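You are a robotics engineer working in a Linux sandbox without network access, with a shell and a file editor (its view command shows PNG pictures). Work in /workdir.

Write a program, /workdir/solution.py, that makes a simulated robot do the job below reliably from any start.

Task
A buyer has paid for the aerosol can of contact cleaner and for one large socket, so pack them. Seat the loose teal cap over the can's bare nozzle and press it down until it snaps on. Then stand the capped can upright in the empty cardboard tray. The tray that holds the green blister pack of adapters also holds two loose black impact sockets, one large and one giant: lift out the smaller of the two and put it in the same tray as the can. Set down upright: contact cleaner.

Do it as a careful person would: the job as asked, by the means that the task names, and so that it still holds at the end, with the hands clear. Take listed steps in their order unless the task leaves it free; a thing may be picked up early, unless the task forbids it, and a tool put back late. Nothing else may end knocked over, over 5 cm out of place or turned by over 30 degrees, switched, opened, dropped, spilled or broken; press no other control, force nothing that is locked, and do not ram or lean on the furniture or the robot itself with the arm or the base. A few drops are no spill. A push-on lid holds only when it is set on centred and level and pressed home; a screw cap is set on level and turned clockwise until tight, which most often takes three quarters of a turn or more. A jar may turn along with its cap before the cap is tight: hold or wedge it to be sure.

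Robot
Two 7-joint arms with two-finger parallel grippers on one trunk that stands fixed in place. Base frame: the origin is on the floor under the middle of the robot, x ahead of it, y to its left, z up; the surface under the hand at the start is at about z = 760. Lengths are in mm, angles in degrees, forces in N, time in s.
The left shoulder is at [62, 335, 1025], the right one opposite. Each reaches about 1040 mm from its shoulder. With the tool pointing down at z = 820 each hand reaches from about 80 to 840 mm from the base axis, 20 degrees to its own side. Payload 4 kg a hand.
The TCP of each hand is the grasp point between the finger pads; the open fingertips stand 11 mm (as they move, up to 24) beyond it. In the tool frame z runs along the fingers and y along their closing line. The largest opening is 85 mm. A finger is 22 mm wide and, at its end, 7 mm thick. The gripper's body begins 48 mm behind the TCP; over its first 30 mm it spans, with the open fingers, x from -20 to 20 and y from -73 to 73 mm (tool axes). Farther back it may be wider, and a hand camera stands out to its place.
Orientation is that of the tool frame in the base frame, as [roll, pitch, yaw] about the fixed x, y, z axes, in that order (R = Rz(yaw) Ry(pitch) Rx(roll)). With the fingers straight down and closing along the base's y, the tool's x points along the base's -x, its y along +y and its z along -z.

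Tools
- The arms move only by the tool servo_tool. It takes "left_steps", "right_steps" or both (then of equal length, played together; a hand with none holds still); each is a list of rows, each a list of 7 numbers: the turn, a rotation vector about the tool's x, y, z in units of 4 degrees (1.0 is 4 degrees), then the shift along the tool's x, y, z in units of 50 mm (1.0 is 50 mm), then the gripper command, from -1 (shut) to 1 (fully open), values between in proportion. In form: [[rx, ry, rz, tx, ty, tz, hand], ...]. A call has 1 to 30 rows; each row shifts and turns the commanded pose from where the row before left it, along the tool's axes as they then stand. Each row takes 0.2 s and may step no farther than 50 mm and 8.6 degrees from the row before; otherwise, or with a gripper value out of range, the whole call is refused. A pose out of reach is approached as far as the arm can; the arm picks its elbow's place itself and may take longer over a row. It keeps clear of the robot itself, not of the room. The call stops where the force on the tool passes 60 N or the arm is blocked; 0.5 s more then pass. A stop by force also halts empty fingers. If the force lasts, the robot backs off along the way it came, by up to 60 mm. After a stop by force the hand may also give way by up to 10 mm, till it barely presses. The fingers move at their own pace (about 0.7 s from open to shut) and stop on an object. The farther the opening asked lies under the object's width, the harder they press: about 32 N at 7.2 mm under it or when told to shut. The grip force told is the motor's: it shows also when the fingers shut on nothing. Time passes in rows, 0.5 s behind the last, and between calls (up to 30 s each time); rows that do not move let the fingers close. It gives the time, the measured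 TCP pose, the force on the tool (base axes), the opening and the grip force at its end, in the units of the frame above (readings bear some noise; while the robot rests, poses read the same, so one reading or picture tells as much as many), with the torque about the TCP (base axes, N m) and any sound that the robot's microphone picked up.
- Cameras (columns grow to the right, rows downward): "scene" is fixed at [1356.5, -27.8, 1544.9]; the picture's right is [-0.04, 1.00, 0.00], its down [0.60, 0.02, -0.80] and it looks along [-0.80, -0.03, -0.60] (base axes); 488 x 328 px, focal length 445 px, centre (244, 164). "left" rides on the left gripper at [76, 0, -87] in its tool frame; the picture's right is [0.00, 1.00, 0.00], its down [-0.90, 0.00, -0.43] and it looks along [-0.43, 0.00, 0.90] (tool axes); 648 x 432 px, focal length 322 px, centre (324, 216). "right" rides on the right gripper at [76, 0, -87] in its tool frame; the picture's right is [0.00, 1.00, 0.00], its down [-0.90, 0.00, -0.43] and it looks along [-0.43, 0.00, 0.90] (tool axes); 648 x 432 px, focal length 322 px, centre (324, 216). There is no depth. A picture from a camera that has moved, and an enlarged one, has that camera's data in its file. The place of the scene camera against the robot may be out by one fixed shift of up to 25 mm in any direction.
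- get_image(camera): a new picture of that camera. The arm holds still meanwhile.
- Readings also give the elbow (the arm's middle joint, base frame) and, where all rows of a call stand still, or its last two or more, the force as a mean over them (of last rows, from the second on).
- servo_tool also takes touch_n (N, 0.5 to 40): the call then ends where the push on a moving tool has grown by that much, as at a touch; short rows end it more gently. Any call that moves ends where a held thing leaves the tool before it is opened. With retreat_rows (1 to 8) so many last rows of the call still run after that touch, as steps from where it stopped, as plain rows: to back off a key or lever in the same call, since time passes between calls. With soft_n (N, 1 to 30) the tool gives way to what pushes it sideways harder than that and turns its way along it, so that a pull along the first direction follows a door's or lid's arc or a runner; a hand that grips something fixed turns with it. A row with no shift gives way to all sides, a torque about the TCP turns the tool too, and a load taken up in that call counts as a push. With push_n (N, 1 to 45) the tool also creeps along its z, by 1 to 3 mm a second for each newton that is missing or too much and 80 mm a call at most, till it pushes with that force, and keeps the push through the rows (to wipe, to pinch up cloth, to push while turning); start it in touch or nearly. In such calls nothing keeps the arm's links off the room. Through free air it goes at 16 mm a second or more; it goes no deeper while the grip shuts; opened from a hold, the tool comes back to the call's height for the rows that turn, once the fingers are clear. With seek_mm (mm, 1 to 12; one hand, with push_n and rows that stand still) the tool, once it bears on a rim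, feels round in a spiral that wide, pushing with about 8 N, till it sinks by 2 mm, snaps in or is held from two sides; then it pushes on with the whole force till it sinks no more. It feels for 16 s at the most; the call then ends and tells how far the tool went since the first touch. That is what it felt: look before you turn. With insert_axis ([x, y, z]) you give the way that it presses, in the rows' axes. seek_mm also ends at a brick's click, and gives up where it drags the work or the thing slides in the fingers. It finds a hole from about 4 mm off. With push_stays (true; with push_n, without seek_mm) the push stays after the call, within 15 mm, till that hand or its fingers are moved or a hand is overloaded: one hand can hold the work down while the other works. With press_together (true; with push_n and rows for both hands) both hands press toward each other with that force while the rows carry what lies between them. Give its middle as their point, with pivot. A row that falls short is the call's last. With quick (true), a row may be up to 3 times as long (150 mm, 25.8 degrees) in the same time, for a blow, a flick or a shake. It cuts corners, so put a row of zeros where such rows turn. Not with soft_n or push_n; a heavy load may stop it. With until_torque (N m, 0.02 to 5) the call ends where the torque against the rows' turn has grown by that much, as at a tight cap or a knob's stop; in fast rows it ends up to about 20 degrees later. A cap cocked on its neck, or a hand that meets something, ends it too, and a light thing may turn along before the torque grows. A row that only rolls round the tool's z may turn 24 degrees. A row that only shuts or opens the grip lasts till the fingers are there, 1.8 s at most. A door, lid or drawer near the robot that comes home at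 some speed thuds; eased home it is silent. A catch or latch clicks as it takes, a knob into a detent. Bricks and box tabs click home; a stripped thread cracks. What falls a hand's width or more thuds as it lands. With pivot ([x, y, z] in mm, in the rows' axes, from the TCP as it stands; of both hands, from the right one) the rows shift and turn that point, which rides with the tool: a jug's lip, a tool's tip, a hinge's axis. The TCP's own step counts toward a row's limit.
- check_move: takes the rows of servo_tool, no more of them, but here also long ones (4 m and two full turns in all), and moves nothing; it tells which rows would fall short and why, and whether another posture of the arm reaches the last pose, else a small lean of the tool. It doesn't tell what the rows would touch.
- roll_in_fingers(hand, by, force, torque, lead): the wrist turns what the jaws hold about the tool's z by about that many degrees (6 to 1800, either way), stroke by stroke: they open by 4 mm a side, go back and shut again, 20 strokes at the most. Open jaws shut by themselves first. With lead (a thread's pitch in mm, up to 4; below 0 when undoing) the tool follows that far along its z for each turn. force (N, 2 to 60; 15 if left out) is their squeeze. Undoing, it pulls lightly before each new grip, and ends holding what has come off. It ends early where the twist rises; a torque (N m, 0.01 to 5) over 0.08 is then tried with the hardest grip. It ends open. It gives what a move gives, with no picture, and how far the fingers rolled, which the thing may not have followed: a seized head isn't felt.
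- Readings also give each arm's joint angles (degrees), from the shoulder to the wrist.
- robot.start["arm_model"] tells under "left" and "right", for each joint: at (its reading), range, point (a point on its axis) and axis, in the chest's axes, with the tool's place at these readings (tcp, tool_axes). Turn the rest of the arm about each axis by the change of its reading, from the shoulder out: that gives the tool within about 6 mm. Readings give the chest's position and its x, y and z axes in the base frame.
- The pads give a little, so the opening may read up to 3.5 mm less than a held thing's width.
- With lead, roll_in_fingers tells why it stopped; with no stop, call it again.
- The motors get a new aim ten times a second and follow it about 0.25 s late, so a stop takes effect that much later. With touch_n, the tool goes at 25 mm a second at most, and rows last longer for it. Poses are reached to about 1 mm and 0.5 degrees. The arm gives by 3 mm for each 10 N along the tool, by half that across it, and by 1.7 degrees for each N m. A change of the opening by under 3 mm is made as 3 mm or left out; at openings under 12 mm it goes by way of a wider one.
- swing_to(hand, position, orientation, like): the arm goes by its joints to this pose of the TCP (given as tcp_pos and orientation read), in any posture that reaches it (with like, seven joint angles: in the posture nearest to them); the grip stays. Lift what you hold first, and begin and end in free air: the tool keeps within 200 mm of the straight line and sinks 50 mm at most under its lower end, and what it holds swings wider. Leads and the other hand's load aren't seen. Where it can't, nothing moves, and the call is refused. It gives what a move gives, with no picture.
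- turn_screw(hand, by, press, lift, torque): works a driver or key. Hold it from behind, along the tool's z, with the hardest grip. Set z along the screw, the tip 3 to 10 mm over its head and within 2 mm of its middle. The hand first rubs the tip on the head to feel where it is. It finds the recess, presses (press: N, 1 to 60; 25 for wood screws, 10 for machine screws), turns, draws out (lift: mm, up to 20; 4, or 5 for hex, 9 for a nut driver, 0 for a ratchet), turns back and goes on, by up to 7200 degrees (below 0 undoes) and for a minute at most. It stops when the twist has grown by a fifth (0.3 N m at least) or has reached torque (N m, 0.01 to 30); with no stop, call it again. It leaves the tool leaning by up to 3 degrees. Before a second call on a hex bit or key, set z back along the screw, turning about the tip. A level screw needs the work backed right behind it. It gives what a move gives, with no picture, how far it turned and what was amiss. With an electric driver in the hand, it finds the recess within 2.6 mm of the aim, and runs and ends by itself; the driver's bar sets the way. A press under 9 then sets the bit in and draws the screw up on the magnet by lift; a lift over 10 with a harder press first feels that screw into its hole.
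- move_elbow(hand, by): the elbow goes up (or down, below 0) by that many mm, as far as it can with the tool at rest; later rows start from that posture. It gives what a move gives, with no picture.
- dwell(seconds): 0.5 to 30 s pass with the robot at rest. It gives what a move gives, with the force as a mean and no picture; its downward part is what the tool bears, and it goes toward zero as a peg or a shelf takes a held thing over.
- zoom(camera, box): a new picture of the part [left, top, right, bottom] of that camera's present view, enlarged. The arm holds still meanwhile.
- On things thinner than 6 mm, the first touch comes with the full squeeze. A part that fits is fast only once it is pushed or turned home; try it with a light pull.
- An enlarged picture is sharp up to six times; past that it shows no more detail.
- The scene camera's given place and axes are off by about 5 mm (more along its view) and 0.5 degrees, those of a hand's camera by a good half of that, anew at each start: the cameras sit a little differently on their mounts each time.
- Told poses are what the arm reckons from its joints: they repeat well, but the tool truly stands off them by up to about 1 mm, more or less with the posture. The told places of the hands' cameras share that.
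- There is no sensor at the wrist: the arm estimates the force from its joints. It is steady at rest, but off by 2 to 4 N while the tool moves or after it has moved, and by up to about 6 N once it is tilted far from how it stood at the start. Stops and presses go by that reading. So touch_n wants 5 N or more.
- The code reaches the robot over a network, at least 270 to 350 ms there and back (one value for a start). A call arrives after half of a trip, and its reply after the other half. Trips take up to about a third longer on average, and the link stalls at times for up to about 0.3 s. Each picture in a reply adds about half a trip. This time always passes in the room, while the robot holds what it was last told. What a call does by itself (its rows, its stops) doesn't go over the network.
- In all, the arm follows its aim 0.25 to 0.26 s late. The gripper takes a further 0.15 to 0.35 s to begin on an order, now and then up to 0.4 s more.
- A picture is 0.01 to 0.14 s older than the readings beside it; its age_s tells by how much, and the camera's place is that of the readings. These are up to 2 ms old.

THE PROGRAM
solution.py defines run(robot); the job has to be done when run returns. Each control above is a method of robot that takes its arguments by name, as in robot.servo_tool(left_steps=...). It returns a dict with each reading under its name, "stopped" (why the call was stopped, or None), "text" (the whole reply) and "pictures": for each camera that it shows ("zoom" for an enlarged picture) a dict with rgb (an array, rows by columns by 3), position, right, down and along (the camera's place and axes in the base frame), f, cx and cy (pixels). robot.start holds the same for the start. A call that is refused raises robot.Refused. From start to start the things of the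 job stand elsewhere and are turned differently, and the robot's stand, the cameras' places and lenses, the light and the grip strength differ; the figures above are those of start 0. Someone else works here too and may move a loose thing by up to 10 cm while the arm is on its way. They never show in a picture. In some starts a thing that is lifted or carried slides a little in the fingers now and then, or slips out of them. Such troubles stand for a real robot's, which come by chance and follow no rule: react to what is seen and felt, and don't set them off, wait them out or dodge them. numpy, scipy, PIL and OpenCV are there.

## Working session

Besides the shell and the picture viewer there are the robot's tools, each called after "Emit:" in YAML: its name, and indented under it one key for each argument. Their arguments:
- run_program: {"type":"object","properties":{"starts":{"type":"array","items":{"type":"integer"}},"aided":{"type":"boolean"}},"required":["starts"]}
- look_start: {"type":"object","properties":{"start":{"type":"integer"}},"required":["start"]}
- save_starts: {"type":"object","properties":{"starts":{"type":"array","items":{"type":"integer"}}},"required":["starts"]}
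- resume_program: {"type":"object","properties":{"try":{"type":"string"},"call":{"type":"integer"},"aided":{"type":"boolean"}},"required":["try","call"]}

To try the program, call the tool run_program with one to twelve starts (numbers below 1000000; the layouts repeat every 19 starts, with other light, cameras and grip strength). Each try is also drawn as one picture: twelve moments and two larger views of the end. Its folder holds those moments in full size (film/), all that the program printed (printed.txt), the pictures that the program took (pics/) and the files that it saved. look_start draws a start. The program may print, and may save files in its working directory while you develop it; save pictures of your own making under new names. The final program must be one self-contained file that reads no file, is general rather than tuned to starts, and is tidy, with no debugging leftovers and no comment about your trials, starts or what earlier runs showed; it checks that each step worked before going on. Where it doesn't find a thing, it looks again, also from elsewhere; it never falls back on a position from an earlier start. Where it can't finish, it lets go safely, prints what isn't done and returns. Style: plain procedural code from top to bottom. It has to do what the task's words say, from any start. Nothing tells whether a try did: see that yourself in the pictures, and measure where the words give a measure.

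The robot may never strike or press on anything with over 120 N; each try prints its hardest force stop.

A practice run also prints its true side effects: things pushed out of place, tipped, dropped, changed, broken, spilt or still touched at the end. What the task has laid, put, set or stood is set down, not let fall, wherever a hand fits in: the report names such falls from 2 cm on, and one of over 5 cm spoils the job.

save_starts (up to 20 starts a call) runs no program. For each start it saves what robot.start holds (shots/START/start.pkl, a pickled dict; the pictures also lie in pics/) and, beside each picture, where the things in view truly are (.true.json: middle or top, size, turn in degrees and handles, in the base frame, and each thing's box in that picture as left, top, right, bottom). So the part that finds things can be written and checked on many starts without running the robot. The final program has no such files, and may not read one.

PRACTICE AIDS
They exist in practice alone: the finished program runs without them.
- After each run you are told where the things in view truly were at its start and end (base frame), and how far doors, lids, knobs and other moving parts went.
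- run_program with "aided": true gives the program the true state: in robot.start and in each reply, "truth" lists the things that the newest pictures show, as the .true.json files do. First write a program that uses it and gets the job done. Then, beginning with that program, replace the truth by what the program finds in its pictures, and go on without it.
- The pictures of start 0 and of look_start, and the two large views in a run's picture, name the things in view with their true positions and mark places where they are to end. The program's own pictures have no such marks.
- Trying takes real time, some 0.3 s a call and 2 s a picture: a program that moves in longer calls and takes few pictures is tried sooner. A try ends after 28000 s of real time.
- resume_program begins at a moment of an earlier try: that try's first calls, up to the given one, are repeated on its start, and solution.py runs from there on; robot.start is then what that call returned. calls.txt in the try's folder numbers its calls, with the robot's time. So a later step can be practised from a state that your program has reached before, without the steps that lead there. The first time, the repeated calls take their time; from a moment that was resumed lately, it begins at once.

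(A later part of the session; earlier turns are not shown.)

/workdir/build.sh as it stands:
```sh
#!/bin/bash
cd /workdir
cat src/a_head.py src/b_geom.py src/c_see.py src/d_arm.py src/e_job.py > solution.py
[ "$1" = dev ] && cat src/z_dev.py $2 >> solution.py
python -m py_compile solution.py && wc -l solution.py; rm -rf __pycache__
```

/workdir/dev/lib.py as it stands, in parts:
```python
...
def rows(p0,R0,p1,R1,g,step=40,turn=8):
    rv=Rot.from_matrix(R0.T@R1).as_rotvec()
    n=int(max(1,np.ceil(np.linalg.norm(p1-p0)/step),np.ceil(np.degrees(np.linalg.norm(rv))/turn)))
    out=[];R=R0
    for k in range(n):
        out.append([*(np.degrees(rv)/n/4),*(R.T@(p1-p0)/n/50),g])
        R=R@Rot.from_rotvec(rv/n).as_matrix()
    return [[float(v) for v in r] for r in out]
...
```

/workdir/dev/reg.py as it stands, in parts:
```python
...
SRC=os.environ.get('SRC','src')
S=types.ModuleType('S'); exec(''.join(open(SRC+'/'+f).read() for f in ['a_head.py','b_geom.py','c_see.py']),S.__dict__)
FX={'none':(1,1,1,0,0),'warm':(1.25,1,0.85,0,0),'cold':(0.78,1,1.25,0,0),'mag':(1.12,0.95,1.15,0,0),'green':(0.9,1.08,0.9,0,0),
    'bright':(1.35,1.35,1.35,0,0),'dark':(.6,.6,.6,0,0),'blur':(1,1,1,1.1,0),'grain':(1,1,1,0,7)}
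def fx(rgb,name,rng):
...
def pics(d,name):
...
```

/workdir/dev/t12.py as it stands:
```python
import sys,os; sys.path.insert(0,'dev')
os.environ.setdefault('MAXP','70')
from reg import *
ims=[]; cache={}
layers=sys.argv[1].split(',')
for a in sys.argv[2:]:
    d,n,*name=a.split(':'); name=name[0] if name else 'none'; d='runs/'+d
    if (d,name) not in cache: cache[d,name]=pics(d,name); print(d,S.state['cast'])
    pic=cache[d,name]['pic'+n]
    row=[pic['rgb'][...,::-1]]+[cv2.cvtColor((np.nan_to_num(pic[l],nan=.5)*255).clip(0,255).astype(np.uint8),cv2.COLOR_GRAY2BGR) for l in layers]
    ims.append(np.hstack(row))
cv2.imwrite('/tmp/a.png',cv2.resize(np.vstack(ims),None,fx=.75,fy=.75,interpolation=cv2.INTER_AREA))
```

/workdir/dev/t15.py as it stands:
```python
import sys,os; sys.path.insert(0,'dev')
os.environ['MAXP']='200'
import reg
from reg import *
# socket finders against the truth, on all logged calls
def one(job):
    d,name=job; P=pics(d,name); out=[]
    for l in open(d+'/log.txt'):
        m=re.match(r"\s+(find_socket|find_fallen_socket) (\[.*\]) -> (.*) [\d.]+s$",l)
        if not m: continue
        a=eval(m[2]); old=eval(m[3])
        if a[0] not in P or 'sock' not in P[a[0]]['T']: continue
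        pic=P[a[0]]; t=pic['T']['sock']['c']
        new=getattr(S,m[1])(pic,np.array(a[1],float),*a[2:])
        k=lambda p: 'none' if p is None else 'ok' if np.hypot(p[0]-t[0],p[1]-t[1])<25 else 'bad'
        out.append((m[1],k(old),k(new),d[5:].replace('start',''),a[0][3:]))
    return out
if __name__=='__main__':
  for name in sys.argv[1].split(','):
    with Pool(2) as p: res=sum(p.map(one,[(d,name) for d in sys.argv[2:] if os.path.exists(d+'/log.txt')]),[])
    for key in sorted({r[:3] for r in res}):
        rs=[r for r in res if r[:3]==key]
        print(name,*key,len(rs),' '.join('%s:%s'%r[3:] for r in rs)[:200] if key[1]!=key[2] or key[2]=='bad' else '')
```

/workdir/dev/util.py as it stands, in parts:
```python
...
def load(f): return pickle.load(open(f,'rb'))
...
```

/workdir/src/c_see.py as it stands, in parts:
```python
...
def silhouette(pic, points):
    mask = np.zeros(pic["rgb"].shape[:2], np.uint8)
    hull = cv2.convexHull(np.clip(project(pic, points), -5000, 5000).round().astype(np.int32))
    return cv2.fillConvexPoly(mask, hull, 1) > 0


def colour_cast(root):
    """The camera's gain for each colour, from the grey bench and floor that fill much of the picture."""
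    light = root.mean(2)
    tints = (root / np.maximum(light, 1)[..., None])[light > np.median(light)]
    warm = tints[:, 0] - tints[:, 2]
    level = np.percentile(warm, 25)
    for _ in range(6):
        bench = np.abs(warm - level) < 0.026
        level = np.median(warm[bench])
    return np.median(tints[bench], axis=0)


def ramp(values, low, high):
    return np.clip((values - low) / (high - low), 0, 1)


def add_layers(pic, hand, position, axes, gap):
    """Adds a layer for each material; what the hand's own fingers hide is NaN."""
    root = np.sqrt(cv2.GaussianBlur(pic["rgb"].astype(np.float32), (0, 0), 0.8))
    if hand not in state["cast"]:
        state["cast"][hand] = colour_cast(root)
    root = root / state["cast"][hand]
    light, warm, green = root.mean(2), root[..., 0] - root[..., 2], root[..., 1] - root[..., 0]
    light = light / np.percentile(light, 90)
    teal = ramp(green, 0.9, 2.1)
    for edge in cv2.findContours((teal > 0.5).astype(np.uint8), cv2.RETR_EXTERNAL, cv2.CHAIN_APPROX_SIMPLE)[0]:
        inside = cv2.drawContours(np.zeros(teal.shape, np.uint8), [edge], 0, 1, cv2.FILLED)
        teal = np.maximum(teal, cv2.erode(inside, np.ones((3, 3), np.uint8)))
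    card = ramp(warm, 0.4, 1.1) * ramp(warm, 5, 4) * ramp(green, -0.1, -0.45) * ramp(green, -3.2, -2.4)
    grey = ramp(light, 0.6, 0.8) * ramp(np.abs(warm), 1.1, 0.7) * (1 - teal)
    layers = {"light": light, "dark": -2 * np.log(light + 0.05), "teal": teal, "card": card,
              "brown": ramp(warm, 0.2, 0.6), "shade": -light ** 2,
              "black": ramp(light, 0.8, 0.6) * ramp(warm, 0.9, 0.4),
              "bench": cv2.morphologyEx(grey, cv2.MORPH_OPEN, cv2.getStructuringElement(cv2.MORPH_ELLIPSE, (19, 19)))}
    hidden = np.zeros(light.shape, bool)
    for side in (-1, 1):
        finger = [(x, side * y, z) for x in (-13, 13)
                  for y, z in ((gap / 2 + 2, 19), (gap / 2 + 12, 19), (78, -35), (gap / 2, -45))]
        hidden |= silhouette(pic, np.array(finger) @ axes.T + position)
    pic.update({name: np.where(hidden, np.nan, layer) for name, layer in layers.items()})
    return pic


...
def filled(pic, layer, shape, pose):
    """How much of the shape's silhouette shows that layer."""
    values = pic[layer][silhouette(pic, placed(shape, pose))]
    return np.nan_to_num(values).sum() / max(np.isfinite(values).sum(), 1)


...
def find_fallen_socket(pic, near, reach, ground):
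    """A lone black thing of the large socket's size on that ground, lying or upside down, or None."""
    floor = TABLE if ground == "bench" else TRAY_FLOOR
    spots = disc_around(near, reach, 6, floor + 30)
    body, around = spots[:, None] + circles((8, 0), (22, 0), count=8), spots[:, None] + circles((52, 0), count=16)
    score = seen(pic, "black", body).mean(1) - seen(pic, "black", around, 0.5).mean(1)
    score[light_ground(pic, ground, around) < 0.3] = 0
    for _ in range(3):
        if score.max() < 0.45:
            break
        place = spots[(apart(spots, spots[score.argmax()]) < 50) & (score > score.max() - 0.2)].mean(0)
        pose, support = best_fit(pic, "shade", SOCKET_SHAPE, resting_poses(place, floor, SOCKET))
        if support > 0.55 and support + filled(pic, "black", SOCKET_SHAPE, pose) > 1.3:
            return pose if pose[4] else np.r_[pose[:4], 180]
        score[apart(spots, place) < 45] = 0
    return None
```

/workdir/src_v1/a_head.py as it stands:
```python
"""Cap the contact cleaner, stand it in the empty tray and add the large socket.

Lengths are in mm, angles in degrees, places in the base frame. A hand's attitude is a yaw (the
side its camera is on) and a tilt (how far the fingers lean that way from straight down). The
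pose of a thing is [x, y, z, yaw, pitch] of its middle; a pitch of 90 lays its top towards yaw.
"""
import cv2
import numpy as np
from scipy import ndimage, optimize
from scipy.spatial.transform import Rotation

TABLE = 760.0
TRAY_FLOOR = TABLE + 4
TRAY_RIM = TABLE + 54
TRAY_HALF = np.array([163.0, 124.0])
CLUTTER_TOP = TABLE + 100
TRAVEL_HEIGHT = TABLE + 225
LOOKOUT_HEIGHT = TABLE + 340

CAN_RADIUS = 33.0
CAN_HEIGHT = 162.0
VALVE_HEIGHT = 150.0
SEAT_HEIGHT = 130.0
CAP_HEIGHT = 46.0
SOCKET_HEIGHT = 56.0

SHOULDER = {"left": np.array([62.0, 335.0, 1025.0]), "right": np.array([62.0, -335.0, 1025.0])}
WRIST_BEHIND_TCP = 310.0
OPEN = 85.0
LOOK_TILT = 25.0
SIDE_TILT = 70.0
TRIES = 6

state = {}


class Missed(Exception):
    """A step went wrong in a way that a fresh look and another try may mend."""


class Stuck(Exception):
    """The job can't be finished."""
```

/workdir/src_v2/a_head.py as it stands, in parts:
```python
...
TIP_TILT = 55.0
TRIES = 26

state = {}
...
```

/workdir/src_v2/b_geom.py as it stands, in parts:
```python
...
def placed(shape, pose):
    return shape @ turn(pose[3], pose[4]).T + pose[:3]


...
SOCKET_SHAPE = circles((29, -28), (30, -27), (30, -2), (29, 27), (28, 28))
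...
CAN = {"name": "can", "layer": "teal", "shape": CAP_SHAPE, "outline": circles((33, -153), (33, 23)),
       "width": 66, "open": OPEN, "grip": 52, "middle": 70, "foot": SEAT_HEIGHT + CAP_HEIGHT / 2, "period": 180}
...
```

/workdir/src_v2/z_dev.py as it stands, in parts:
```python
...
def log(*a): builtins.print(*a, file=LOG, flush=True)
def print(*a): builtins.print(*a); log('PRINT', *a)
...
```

```bash
cd /workdir && python - <<'E'
import sys; sys.path.insert(0,'dev'); from sub import *
sub('c_see.py','''    light = root.mean(2)
    tints = (root / np.maximum(light, 1)[..., None])[light > np.median(light)]
''','''    pixels = root[root.max(2) < WHITE]
    light = pixels.mean(1)
    tints = (pixels / np.maximum(light, 1)[:, None])[light > np.median(light)]
''')
sub('c_see.py','''    root = root / state["cast"][hand]
''','''    burnt = root[..., 0] > WHITE
    root = np.minimum(root / state["cast"][hand], WHITE / state["cast"][hand].max())
''')
sub('c_see.py','''    card = ramp(warm, 0.4, 1.1) * ramp(warm, 5, 4) * ramp(green, -0.1, -0.45) * ramp(green, -3.2, -2.4)
''','''    reddish = np.maximum(ramp(green, -0.1, -0.45), burnt) * ramp(green, -3.2, -2.4)
    card = ramp(warm, 0.4, 1.1) * ramp(warm, 5, 4) * reddish
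''')
sub('a_head.py','TRIES = 26\n','WHITE = np.sqrt(250.0)\nTRIES = 26\n')
E
time MAXP=45 timeout 570 python dev/reg.py none,warm,mag,bright,dark runs/026_start4[6-9] runs/026_start5[0-2] runs/021_start{19,21,25} runs/029_* | grep -v "fallen_can"
```

```text
== none
  find_bare_can       both 23 lost 1 none 9  dev med 0.1 p95 3.7 max 12.2 19:9 45:6
  find_cap            both 166 lost 1 none 69  dev med 0.0 p95 0.2 max 1.4 19:12
  find_close_cap      both 151  dev med 0.1 p95 0.4 max 1.3 
  find_fallen_cap     both 2  dev med 0.2 p95 0.3 max 0.3 
  find_fallen_socket  both 2 gain 1 none 11  dev med 0.2 p95 0.2 max 0.2 
  find_pack           both 23  dev med 0.7 p95 4.8 max 4.9 
  find_socket         both 157 none 14  dev med 0.0 p95 0.1 max 93.2 45:34 45:36 45:41 45:43
  find_tray           both 16 gain 1 lost 1 none 24  dev med 0.5 p95 1.1 max 1.3 534:20
  find_valve          both 16  dev med 0.3 p95 0.4 max 0.4 
== warm
  find_bare_can       both 23 lost 1 none 9  dev med 0.3 p95 4.3 max 12.5 19:9 45:6
  find_cap            both 166 lost 1 none 69  dev med 0.1 p95 0.2 max 0.5 19:12
  find_close_cap      both 151  dev med 0.1 p95 0.7 max 2.3 
  find_fallen_cap     both 2  dev med 0.1 p95 0.2 max 0.2 
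  find_fallen_socket  both 2 gain 1 none 11  dev med 0.1 p95 0.2 max 0.2 
  find_pack           both 23  dev med 0.6 p95 7.2 max 11.6 
  find_socket         both 151 lost 6 none 14  dev med 0.0 p95 0.1 max 93.2 45:34 45:36 45:41 45:43 501:37 501:39 501:42 523:29 523:31 523:32
  find_tray           both 11 lost 6 none 25  dev med 0.8 p95 1.9 max 2.3 50:10 21:11 45:11 501:11 534:11 534:20
  find_valve          both 11 lost 5  dev med 0.3 p95 0.6 max 0.6 50:8 52:12 523:8 524:8 534:8
== mag
  find_bare_can       both 24 none 9  dev med 0.2 p95 4.0 max 12.6 45:6
  find_cap            both 166 lost 1 none 69  dev med 0.0 p95 0.2 max 0.4 19:12
  find_close_cap      both 151  dev med 0.1 p95 0.4 max 2.3 
  find_fallen_cap     both 2  dev med 0.1 p95 0.2 max 0.2 
  find_fallen_socket  both 2 gain 1 none 11  dev med 0.1 p95 0.2 max 0.2 
  find_pack           both 23  dev med 0.5 p95 7.3 max 11.6 
  find_socket         both 155 lost 2 none 14  dev med 0.0 p95 0.1 max 93.2 45:34 45:36 45:41 45:43 501:37 501:42
  find_tray           both 14 lost 3 none 25  dev med 0.8 p95 22.8 max 61.8 21:11 501:11 534:11 534:20
  find_valve          both 15 lost 1  dev med 0.4 p95 0.6 max 0.6 50:8
== bright
  find_bare_can       both 24 none 9  dev med 0.4 p95 3.9 max 13.2 45:6
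  find_cap            both 163 lost 4 none 69  dev med 0.1 p95 0.4 max 2.6 47:12 50:5 19:12 521:11
  find_close_cap      both 151  dev med 0.2 p95 0.8 max 3.3 
  find_fallen_cap     both 2  dev med 0.4 p95 0.5 max 0.5 
  find_fallen_socket  both 2 none 12  dev med 0.2 p95 0.2 max 0.3 
  find_pack           both 23  dev med 1.9 p95 9.0 max 11.1 
  find_socket         both 121 lost 36 none 14  dev med 0.0 p95 0.1 max 0.1 52:40 52:41 52:42 52:43 52:44 21:33 21:34 21:35 21:36 45:31 45:32 45:33 45:34 45:35 45:36 45:37 45:38 45:39 45
  find_tray           both 10 lost 7 none 25  dev med 1.1 p95 2.1 max 2.5 50:10 21:11 45:11 501:11 521:10 534:11 534:20
  find_valve          both 10 lost 6  dev med 0.3 p95 0.5 max 0.6 50:8 52:12 19:8 523:8 524:8 534:8
== dark
  find_bare_can       both 23 lost 1 none 9  dev med 0.9 p95 3.3 max 4.4 19:9
  find_cap            both 166 lost 1 none 69  dev med 0.1 p95 1.2 max 1.8 19:12
  find_close_cap      both 150 lost 1  dev med 0.4 p95 2.2 max 5.2 52:20
  find_fallen_cap     both 1 lost 1  dev med 0.9 p95 0.9 max 0.9 52:9
  find_fallen_socket  both 2 gain 1 none 11  dev med 0.1 p95 0.1 max 0.1 
  find_pack           both 22 lost 1  dev med 5.2 p95 12.1 max 57.2 49:33 524:33
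  find_socket         both 157 none 14  dev med 0.0 p95 0.1 max 93.2 45:34 45:36 45:41 45:43
  find_tray           both 15 lost 2 none 25  dev med 0.5 p95 18.5 max 59.1 524:11 534:11 534:20
  find_valve          both 16  dev med 0.1 p95 0.3 max 0.4 
real	6m22.379s
user	11m32.734s
sys	0m27.642s
```

```bash
cd /workdir && cat > dev/t11.py <<'E'
import sys,glob,pickle,re,numpy as np,cv2
seen=set(); rows=[]
for d in sorted(glob.glob('runs/*_start*'),reverse=True):
    s=int(d.split('start')[1])
    fs=sorted(glob.glob(d+'/p0[0-4]*_*.pkl'))
    if s in seen or len(fs)<20 or 'p001_left' not in fs[0]: continue
    seen.add(s); c={'left':[],'right':[]}
    for f in fs:
        p=pickle.load(open(f,'rb')); im=p['pic']['rgb']; c[p['cam']].append(((im.max(2)>=250).mean(),np.percentile(im.mean(2),90),f[-14:-10]))
    for h in c: rows.append((max(x[0] for x in c[h]),c[h][0][0],s,h,c[h][0][1],min(x[1] for x in c[h]),max(c[h])[2]))
rows.sort(reverse=True)
print(len(rows)); 
for r in rows[:12]: print('max clip %.2f first %.2f  %d %s first p90 %d min p90 %d %s'%r)
print(sorted(round(r[4]) for r in rows)[:12], sorted(round(r[5]) for r in rows)[:12])
E
python dev/t11.py
```

```text
100
max clip 0.38 first 0.24  50 right first p90 248 min p90 205 p005
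max clip 0.30 first 0.03  40 right first p90 223 min p90 194 p043
max clip 0.28 first 0.05  534 left first p90 232 min p90 214 /p03
max clip 0.26 first 0.01  43 right first p90 220 min p90 193 p022
max clip 0.24 first 0.03  21 left first p90 221 min p90 202 /p04
max clip 0.23 first 0.00  534 right first p90 209 min p90 178 p013
max clip 0.20 first 0.03  524 right first p90 225 min p90 205 p004
max clip 0.19 first 0.06  501 left first p90 214 min p90 176 /p01
max clip 0.17 first 0.15  523 left first p90 250 min p90 208 /p02
max clip 0.12 first 0.01  523 right first p90 212 min p90 189 p019
max clip 0.11 first 0.03  52 left first p90 209 min p90 181 /p04
max clip 0.10 first 0.06  45 left first p90 182 min p90 161 /p03
[152, 153, 153, 155, 157, 161, 162, 163, 164, 164, 164, 166] [124, 135, 138, 140, 141, 141, 144, 146, 148, 148, 149, 150]
```

```bash
cd /workdir && cat > dev/t17.py <<'E'
import sys,glob,pickle,numpy as np,cv2
W=np.sqrt(250.)
def est(root,mode):
    px=root.reshape(-1,3)
    if mode!='all': px=px[px.max(1)<W]
    light=px.mean(1)
    t=(px/np.maximum(light,1)[:,None])[light>np.median(light)]
    warm=t[:,0]-t[:,2]
    level=np.percentile(warm,{'all':25,'un':25,'un10':10,'un15':15}[mode])
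    for _ in range(6):
        b=np.abs(warm-level)<0.026; level=np.median(warm[b])
    return np.median(t[b],axis=0)
seen=set(); E={}
for d in sorted(glob.glob('runs/*_start*'),reverse=True):
    s=int(d.split('start')[1]); fs=sorted(glob.glob(d+'/p00[12]_*.pkl'))
    if s in seen or len(fs)<2 or 'p001_left' not in fs[0]: continue
    seen.add(s)
    for f in fs:
        im=pickle.load(open(f,'rb'))['pic']['rgb'].astype(np.float32)[::2,::2]
        R=lambda k: np.sqrt(cv2.GaussianBlur((im*k).clip(0,255),(0,0),0.5))
        ref=est(R(1),'un'); p90=np.percentile(im.mean(2),90)
        for top in (200,250,275,310):
            for m in ('all','un','un15','un10'):
                e=est(R(top/p90),m)-ref; E.setdefault((f[-8:-4],top,m),[]).append((e[0]-e[2])*14)
for k,v in sorted(E.items()): print(k,np.percentile(v,[0,5,50,95,100]).round(2))
E
python dev/t17.py
```

```text
('ight', 200, 'all') [-0.08 -0.01 -0.    0.    0.  ]
('ight', 200, 'un') [-0.08 -0.    0.    0.    0.  ]
('ight', 200, 'un10') [-0.08 -0.    0.    0.    0.  ]
('ight', 200, 'un15') [-0.08 -0.    0.    0.    0.  ]
('ight', 250, 'all') [-0.51 -0.27  0.01  0.05  0.07]
('ight', 250, 'un') [0.01 0.02 0.1  0.21 0.3 ]
('ight', 250, 'un10') [-0.59 -0.56  0.07  0.18  0.2 ]
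('ight', 250, 'un15') [0.01 0.02 0.1  0.21 0.3 ]
('ight', 275, 'all') [-1.43 -1.26 -0.78 -0.1   0.29]
('ight', 275, 'un') [-0.02  0.05  0.2   0.41  0.49]
('ight', 275, 'un10') [-1.01 -0.83 -0.43  0.17  0.28]
('ight', 275, 'un15') [-0.76 -0.56  0.09  0.29  0.42]
('ight', 310, 'all') [-1.61 -1.45 -0.8  -0.1   0.34]
('ight', 310, 'un') [-0.86 -0.47  0.04  0.44  0.56]
('ight', 310, 'un10') [-1.2  -0.9  -0.63 -0.18 -0.02]
('ight', 310, 'un15') [-0.93 -0.87 -0.44 -0.02  0.17]
('left', 200, 'all') [-0.04 -0.01  0.    0.    0.02]
('left', 200, 'un') [-0.04 -0.   -0.    0.    0.04]
('left', 200, 'un10') [-1.03 -0.99 -0.64  0.    0.  ]
('left', 200, 'un15') [-1.   -0.87 -0.    0.    0.04]
('left', 250, 'all') [-1.46 -0.76 -0.01  0.03  0.04]
('left', 250, 'un') [-0.9  -0.57  0.04  0.16  0.21]
('left', 250, 'un10') [-0.97 -0.89 -0.61  0.08  0.19]
('left', 250, 'un15') [-0.94 -0.87 -0.5   0.12  0.19]
('left', 275, 'all') [-2.12 -1.32 -0.75 -0.04  0.16]
('left', 275, 'un') [-0.92 -0.83 -0.5   0.13  0.17]
('left', 275, 'un10') [-1.14 -1.01 -0.68 -0.23  0.02]
('left', 275, 'un15') [-0.92 -0.88 -0.62  0.05  0.17]
('left', 310, 'all') [-2.93 -2.04 -0.78 -0.06  0.22]
('left', 310, 'un') [-1.   -0.92 -0.63 -0.19  0.05]
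('left', 310, 'un10') [-1.73 -1.18 -0.79 -0.39 -0.29]
('left', 310, 'un15') [-1.19 -1.13 -0.73 -0.37 -0.05]
```

```bash
cd /workdir && cat > dev/t17.py <<'E'
import sys,glob,pickle,numpy as np,cv2
from scipy import ndimage
W=np.sqrt(250.)
def est(root,mode):
    px=root.reshape(-1,3); px=px[px.max(1)<W]
    light=px.mean(1)
    t=(px/np.maximum(light,1)[:,None])[light>np.percentile(light,{'p70':70}.get(mode,50))]
    warm=t[:,0]-t[:,2]
    if mode=='un':
        level=np.percentile(warm,25)
        for _ in range(6):
            b=np.abs(warm-level)<0.026; level=np.median(warm[b])
    else:
        levels=np.percentile(warm,np.arange(5,80,5))
        b=max((np.abs(warm-l)<0.015 for l in levels),key=np.sum)
    return np.median(t[b],axis=0)
seen=set(); E={}
for d in sorted(glob.glob('runs/*_start*'),reverse=True):
    s=int(d.split('start')[1]); fs=sorted(glob.glob(d+'/p00[12]_*.pkl'))
    if s in seen or len(fs)<2 or 'p001_left' not in fs[0]: continue
    seen.add(s)
    for f in fs:
        pic=pickle.load(open(f,'rb'))['pic']; full=pic['rgb'].astype(np.float32); im=full[::2,::2]
        R=lambda k: np.sqrt(cv2.GaussianBlur((im*k).clip(0,255),(0,0),0.5))
        g=np.stack(np.meshgrid(np.arange(460,580,4),np.arange(-600,-150,4),[760]),-1).reshape(-1,3)-pic['position']
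        u=(pic['cx']+pic['f']*(g@pic['right'])/(g@pic['along'])).astype(int); v=(pic['cy']+pic['f']*(g@pic['down'])/(g@pic['along'])).astype(int)
        ok=(u>=0)&(u<648)&(v>=0)&(v<432); px=np.sqrt(full[v[ok],u[ok]]); px=px[(px.max(1)<W)&(px.mean(1)>9)]
        ref=np.median(px/px.mean(1)[:,None],axis=0); p90=np.percentile(im.mean(2),90)
        for top in (0,250,275,310):
            for m in ('un','peak','p70'):
                e=est(R(top/p90 if top else 1),m)-ref; E.setdefault((f[-8:-4],top,m),[]).append((e[0]-e[2])*14)
for k,v in sorted(E.items()): print(k,np.percentile(v,[0,5,50,95,100]).round(2))
E
python dev/t17.py
```

```text
('ight', 0, 'p70') [-0.14 -0.08  0.01  0.04  0.07]
('ight', 0, 'peak') [-0.07 -0.02  0.04  0.09  0.09]
('ight', 0, 'un') [-0.06 -0.02  0.04  0.09  0.09]
('ight', 250, 'p70') [-0.04  0.02  0.1   0.24  0.28]
('ight', 250, 'peak') [-0.    0.05  0.13  0.26  0.3 ]
('ight', 250, 'un') [0.01 0.05 0.13 0.26 0.3 ]
('ight', 275, 'p70') [-0.01  0.06  0.22  0.39  0.55]
('ight', 275, 'peak') [-0.    0.09  0.24  2.38  2.52]
('ight', 275, 'un') [-0.01  0.08  0.24  0.41  0.53]
('ight', 310, 'p70') [-0.42  0.02  0.3   0.59  2.43]
('ight', 310, 'peak') [-0.12  0.09  0.32  2.53  2.6 ]
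('ight', 310, 'un') [-0.85 -0.45  0.05  0.46  0.61]
('left', 0, 'p70') [-0.03 -0.01  0.07  0.15  0.17]
('left', 0, 'peak') [-0.    0.03  0.11  0.18  0.24]
('left', 0, 'un') [-0.    0.03  0.11  0.18  0.22]
('left', 250, 'p70') [-0.03  0.04  0.16  0.31  0.39]
('left', 250, 'peak') [-0.02  0.04  0.17  0.32  0.41]
('left', 250, 'un') [-0.71 -0.48  0.16  0.31  0.4 ]
('left', 275, 'p70') [-0.77 -0.04  0.21  0.42  0.52]
('left', 275, 'peak') [-0.82 -0.59  0.19  0.38  0.51]
('left', 275, 'un') [-0.81 -0.68 -0.4   0.24  0.26]
('left', 310, 'p70') [-0.75 -0.63 -0.14  0.4   0.58]
('left', 310, 'peak') [-1.   -0.84 -0.47  0.31  0.49]
('left', 310, 'un') [-0.91 -0.8  -0.53 -0.12  0.09]
```

```bash
cd /workdir && python - <<'E'
import sys; sys.path.insert(0,'dev'); from sub import *
cut('c_see.py','def colour_cast(','def ramp(','''def colour_cast(root):
    """The camera's gain for each colour: the commonest tint of the light pixels is the grey bench's."""
    pixels = root[root.max(2) < WHITE]
    pixels = pixels[pixels.mean(1) >= np.percentile(pixels.mean(1), 70)]
    tints = pixels / np.maximum(pixels.mean(1), 1)[:, None]
    warm = tints[:, 0] - tints[:, 2]
    bench = max((np.abs(warm - level) < 0.015 for level in np.percentile(warm, np.arange(5, 80, 5))), key=np.sum)
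    return np.median(tints[bench], axis=0)


''')
cut('c_see.py','    burnt = root[..., 0] > WHITE','    teal = ramp(green, 0.9, 2.1)','''    burnt, light = root[..., 0] > WHITE, root.mean(2) / np.percentile(root.mean(2), 90)
    root = np.minimum(root / state["cast"][hand], WHITE / state["cast"][hand].max())
    warm, green = root[..., 0] - root[..., 2], root[..., 1] - root[..., 0]
''')
E
sed -i "s/'bright':(1.35,1.35,1.35,0,0)/'bright':(1.25,1.25,1.25,0,0)/" dev/reg.py
time MAXP=45 timeout 570 python dev/reg.py none,warm,bright runs/026_start4[6-9] runs/026_start5[0-2] runs/021_start{19,21,25} runs/029_* | grep -v "fallen_can"
```

```text
== none
  find_bare_can       both 23 lost 1 none 9  dev med 0.1 p95 3.0 max 12.2 19:9 45:6
  find_cap            both 166 lost 1 none 69  dev med 0.0 p95 0.2 max 1.4 19:12
  find_close_cap      both 151  dev med 0.1 p95 0.4 max 1.8 
  find_fallen_cap     both 2  dev med 0.2 p95 0.3 max 0.3 
  find_fallen_socket  both 2 gain 1 none 11  dev med 0.2 p95 0.2 max 0.2 
  find_pack           both 23  dev med 1.5 p95 4.7 max 4.9 
  find_socket         both 156 lost 1 none 14  dev med 0.0 p95 0.1 max 93.2 45:34 45:36 45:41 45:43 524:38
  find_tray           both 16 gain 1 lost 1 none 24  dev med 0.6 p95 1.1 max 1.4 534:20
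  find_valve          both 16  dev med 0.1 p95 0.3 max 0.4 
== warm
  find_bare_can       both 23 lost 1 none 9  dev med 0.2 p95 4.0 max 12.5 19:9 45:6
  find_cap            both 166 lost 1 none 69  dev med 0.1 p95 0.3 max 0.8 19:12
  find_close_cap      both 151  dev med 0.1 p95 0.7 max 2.5 
  find_fallen_cap     both 2  dev med 0.1 p95 0.2 max 0.2 
  find_fallen_socket  both 2 gain 1 none 11  dev med 0.2 p95 0.2 max 0.2 
  find_pack           both 23  dev med 0.6 p95 7.3 max 11.7 
  find_socket         both 155 lost 2 none 14  dev med 0.0 p95 0.1 max 93.2 45:34 45:36 45:41 45:43 501:37 501:42
  find_tray           both 11 lost 6 none 25  dev med 0.9 p95 2.0 max 2.6 50:10 21:11 45:11 501:11 534:11 534:20
  find_valve          both 16  dev med 0.3 p95 0.4 max 0.4 
== bright
  find_bare_can       both 24 none 9  dev med 0.3 p95 4.0 max 13.1 45:6
  find_cap            both 166 lost 1 none 69  dev med 0.1 p95 0.3 max 1.5 19:12
  find_close_cap      both 151  dev med 0.1 p95 0.6 max 2.4 
  find_fallen_cap     both 2  dev med 0.5 p95 0.7 max 0.8 
  find_fallen_socket  both 2 gain 1 none 11  dev med 0.2 p95 0.2 max 0.2 
  find_pack           both 23  dev med 1.4 p95 9.8 max 11.2 
  find_socket         both 153 lost 4 none 14  dev med 0.0 p95 0.1 max 93.2 45:34 45:36 45:41 45:43 501:37 501:42 524:33 524:35
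  find_tray           both 11 lost 6 none 25  dev med 0.8 p95 2.2 max 2.9 50:10 21:11 45:11 501:11 534:11 534:20
  find_valve          both 14 lost 2  dev med 0.3 p95 0.4 max 0.6 50:8 523:8
real	3m34.647s
user	6m35.841s
sys	0m16.298s
```

```bash
cd /workdir && grep -h "'pic38'" runs/029_start524/log.txt; grep -h "'pic37'" runs/029_start501/log.txt;  python dev/t12.py card,black 029_start524:38 029_start501:37:warm 026_start50:10:bright
```

```text
   find_socket ['pic38', [560, -330], 420, 'bench'] -> [654.4, -77.3, 788.0, 70.6, 0.0] 1.1s
   find_pack ['pic37'] -> [674.4, 435.5, 840.0] 0.0s
   find_socket ['pic37', [674.4, 435.5, 840.0], 240, 'card'] -> [682.1, 277.7, 792.0, 38.5, 0.0] 0.6s
runs/029_start524 {'left': array([1.0410471, 1.0104684, 0.9483947], dtype=float32), 'right': array([0.9977449, 1.0123563, 0.9898817], dtype=float32)}
runs/029_start501 {'left': array([1.1757363, 0.9958961, 0.8280403], dtype=float32), 'right': array([1.1738663 , 0.9858457 , 0.84018326], dtype=float32)}
runs/026_start50 {'left': array([1.0429106, 1.012251 , 0.9443725], dtype=float32), 'right': array([1.0297016 , 1.0122014 , 0.95742106], dtype=float32)}
```

View /tmp/a.png

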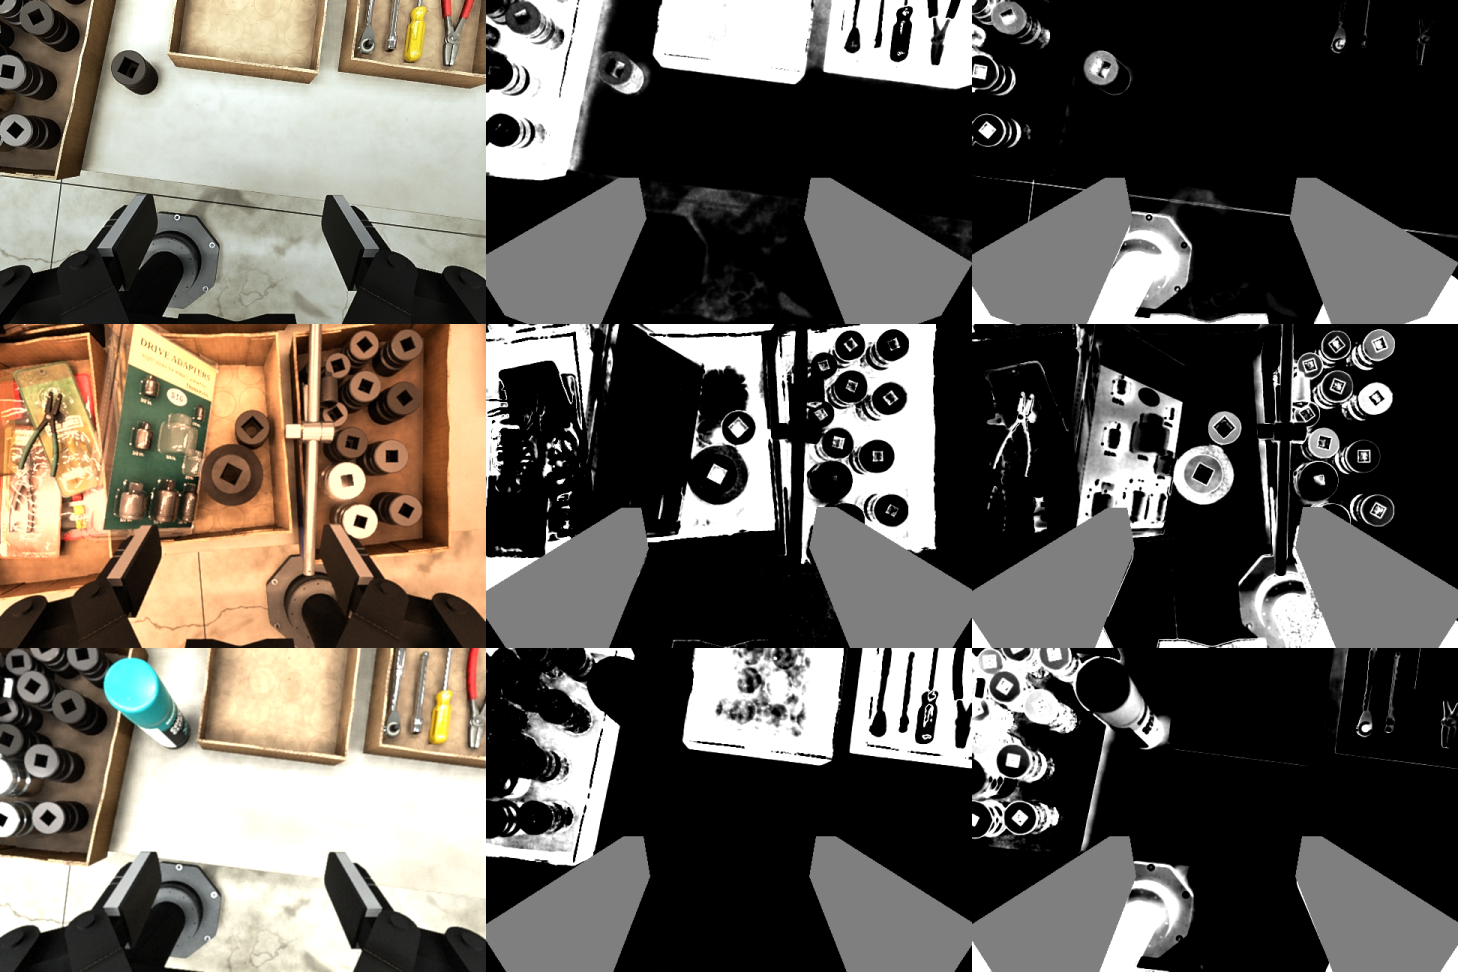

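```bash
cd /workdir && cat > dev/t18.py <<'E'
import sys,os; sys.path.insert(0,'dev')
from reg import *
def wm(pic,h):
    root=np.sqrt(cv2.GaussianBlur(pic['rgb'].astype(np.float32),(0,0),.8))/S.state['cast'][h]; return root[...,0]-root[...,2]
def one(d):
    P=pics(d,'none'); a=[];b=[]
    for l in open(d+'/log.txt'):
        m=re.match(r"\s+find_socket (\[.*\]) -> (\[.*\]) [\d.]+s$",l)
        if not m: continue
        k=eval(m[1]); pose=np.array(eval(m[2]))
        if k[0] not in P: continue
        pic=P[k[0]]; h='left' if glob.glob(d+'/p%03d_left.pkl'%int(k[0][3:])) else 'right'; w=wm(pic,h)
        mask=S.silhouette(pic,S.placed(S.SOCKET_SHAPE,pose)); a.append((*np.percentile(w[mask],[50,85]),np.nanpercentile(pic['light'][mask],85)))
        if h=='right' and k[3]=='card':
            mask=S.silhouette(pic,S.placed(S.TRAY_SHAPE*.95,np.r_[pic['T']['tray']['c'][:2],787,0,0]))&~S.silhouette(pic,S.placed(S.SOCKET_SHAPE*1.2,pose))&~S.silhouette(pic,S.placed(S.CAN['outline']*[1.3,1.3,1.1],np.r_[pic['T']['lid']['c'],0,0]))&(pic['light']<.7)
            if mask.sum()>200: b.append(np.percentile(w[mask],[10,50]))
    return a,b
if __name__=='__main__':
    with Pool(2) as p: r=p.map(one,sorted(glob.glob('runs/02[169]_*'))+sorted(glob.glob('runs/019_*')))
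    for k in (0,1):
        x=np.array(sum([q[k] for q in r],[])); print(len(x)); print(np.percentile(x,[0,5,50,95,100],axis=0).T.round(2))
E
python dev/t18.py
```

```text
258
[[-0.2  -0.1   0.18  0.54  0.62]
 [-0.    0.21  0.7   1.35  1.46]
 [ 0.45  0.49  0.59  0.64  0.69]]
25
[[1.18 1.21 1.5  1.82 1.88]
 [1.49 1.51 2.05 2.51 2.59]]
```

```bash
cd /workdir && python - <<'E'
import sys; sys.path.insert(0,'dev'); from sub import *
sub('c_see.py','ramp(light, 0.8, 0.6) * ramp(warm, 0.9, 0.4)','ramp(light, 0.8, 0.6) * ramp(warm, 1.4, 0.9)')
sub('c_see.py','''        if support > 0.55 and support + filled(pic, "black", SOCKET_SHAPE, pose) > 1.3:
''','''        if support > 0.55 and filled(pic, "black", SOCKET_SHAPE, pose) > 0.65:
''')
E
./build.sh dev; timeout 570 python dev/t15.py none runs/029_* runs/026_* runs/020_* runs/021_start{19,21,25} runs/022_* runs/023_*; cat dev/t10.py | head -30
```

```text
1315 solution.py
import sys,re,time; sys.path.insert(0,'dev')
from off import *
fs=[]
for d in ['024_start25','024_start35','024_start36','024_start37','025_start39','025_start40','025_start44']:
    seen=set()
    for f in sorted(glob.glob('runs/'+d+'/p*.pkl')):
        D=pickle.load(open(f,'rb')); T=D['T']
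        if T['can'].get('tilt',0)<80 or T['can']['c'][2]>800 or T['can']['c'][2]<780 or D['r'][D['cam']+'_finger_gap']<80 or D['pic']['position'][2]<1030: continue
        key=tuple(np.round(D['pic']['position']/30))+tuple(np.round(T['can']['c']/20))
        if key in seen: continue
        seen.add(key); fs.append(f)
ok=0;n=0
for f in fs:
    pic,D=getp(f); lid,can=D['T']['lid']['c'],D['T']['can']['c']
    yaw=np.degrees(np.arctan2(*(lid-can)[1::-1])); foot=can-(lid-can)
    px=S.project(pic,np.array([lid+(lid-can)*.3,foot])); vis=(px>5).all() and (px<[640,425]).all() and np.isfinite(S.sample(pic['teal'],px)).all()
    t=time.process_time(); p=S.find_fallen_can(pic); t=time.process_time()-t
    e=None if p is None else np.r_[S.turn(yaw).T[:2]@(p[:3]-lid),S.wrap(p[3]-yaw)]
    good=e is not None and np.abs(e).max()<10
    n+=vis; ok+=good and vis
    if (vis and not good) or (e is not None and not good) or len(sys.argv)>1: print(f[5:],vis,R(e),'%.1fs'%t)
print(ok,n,len(fs))
```

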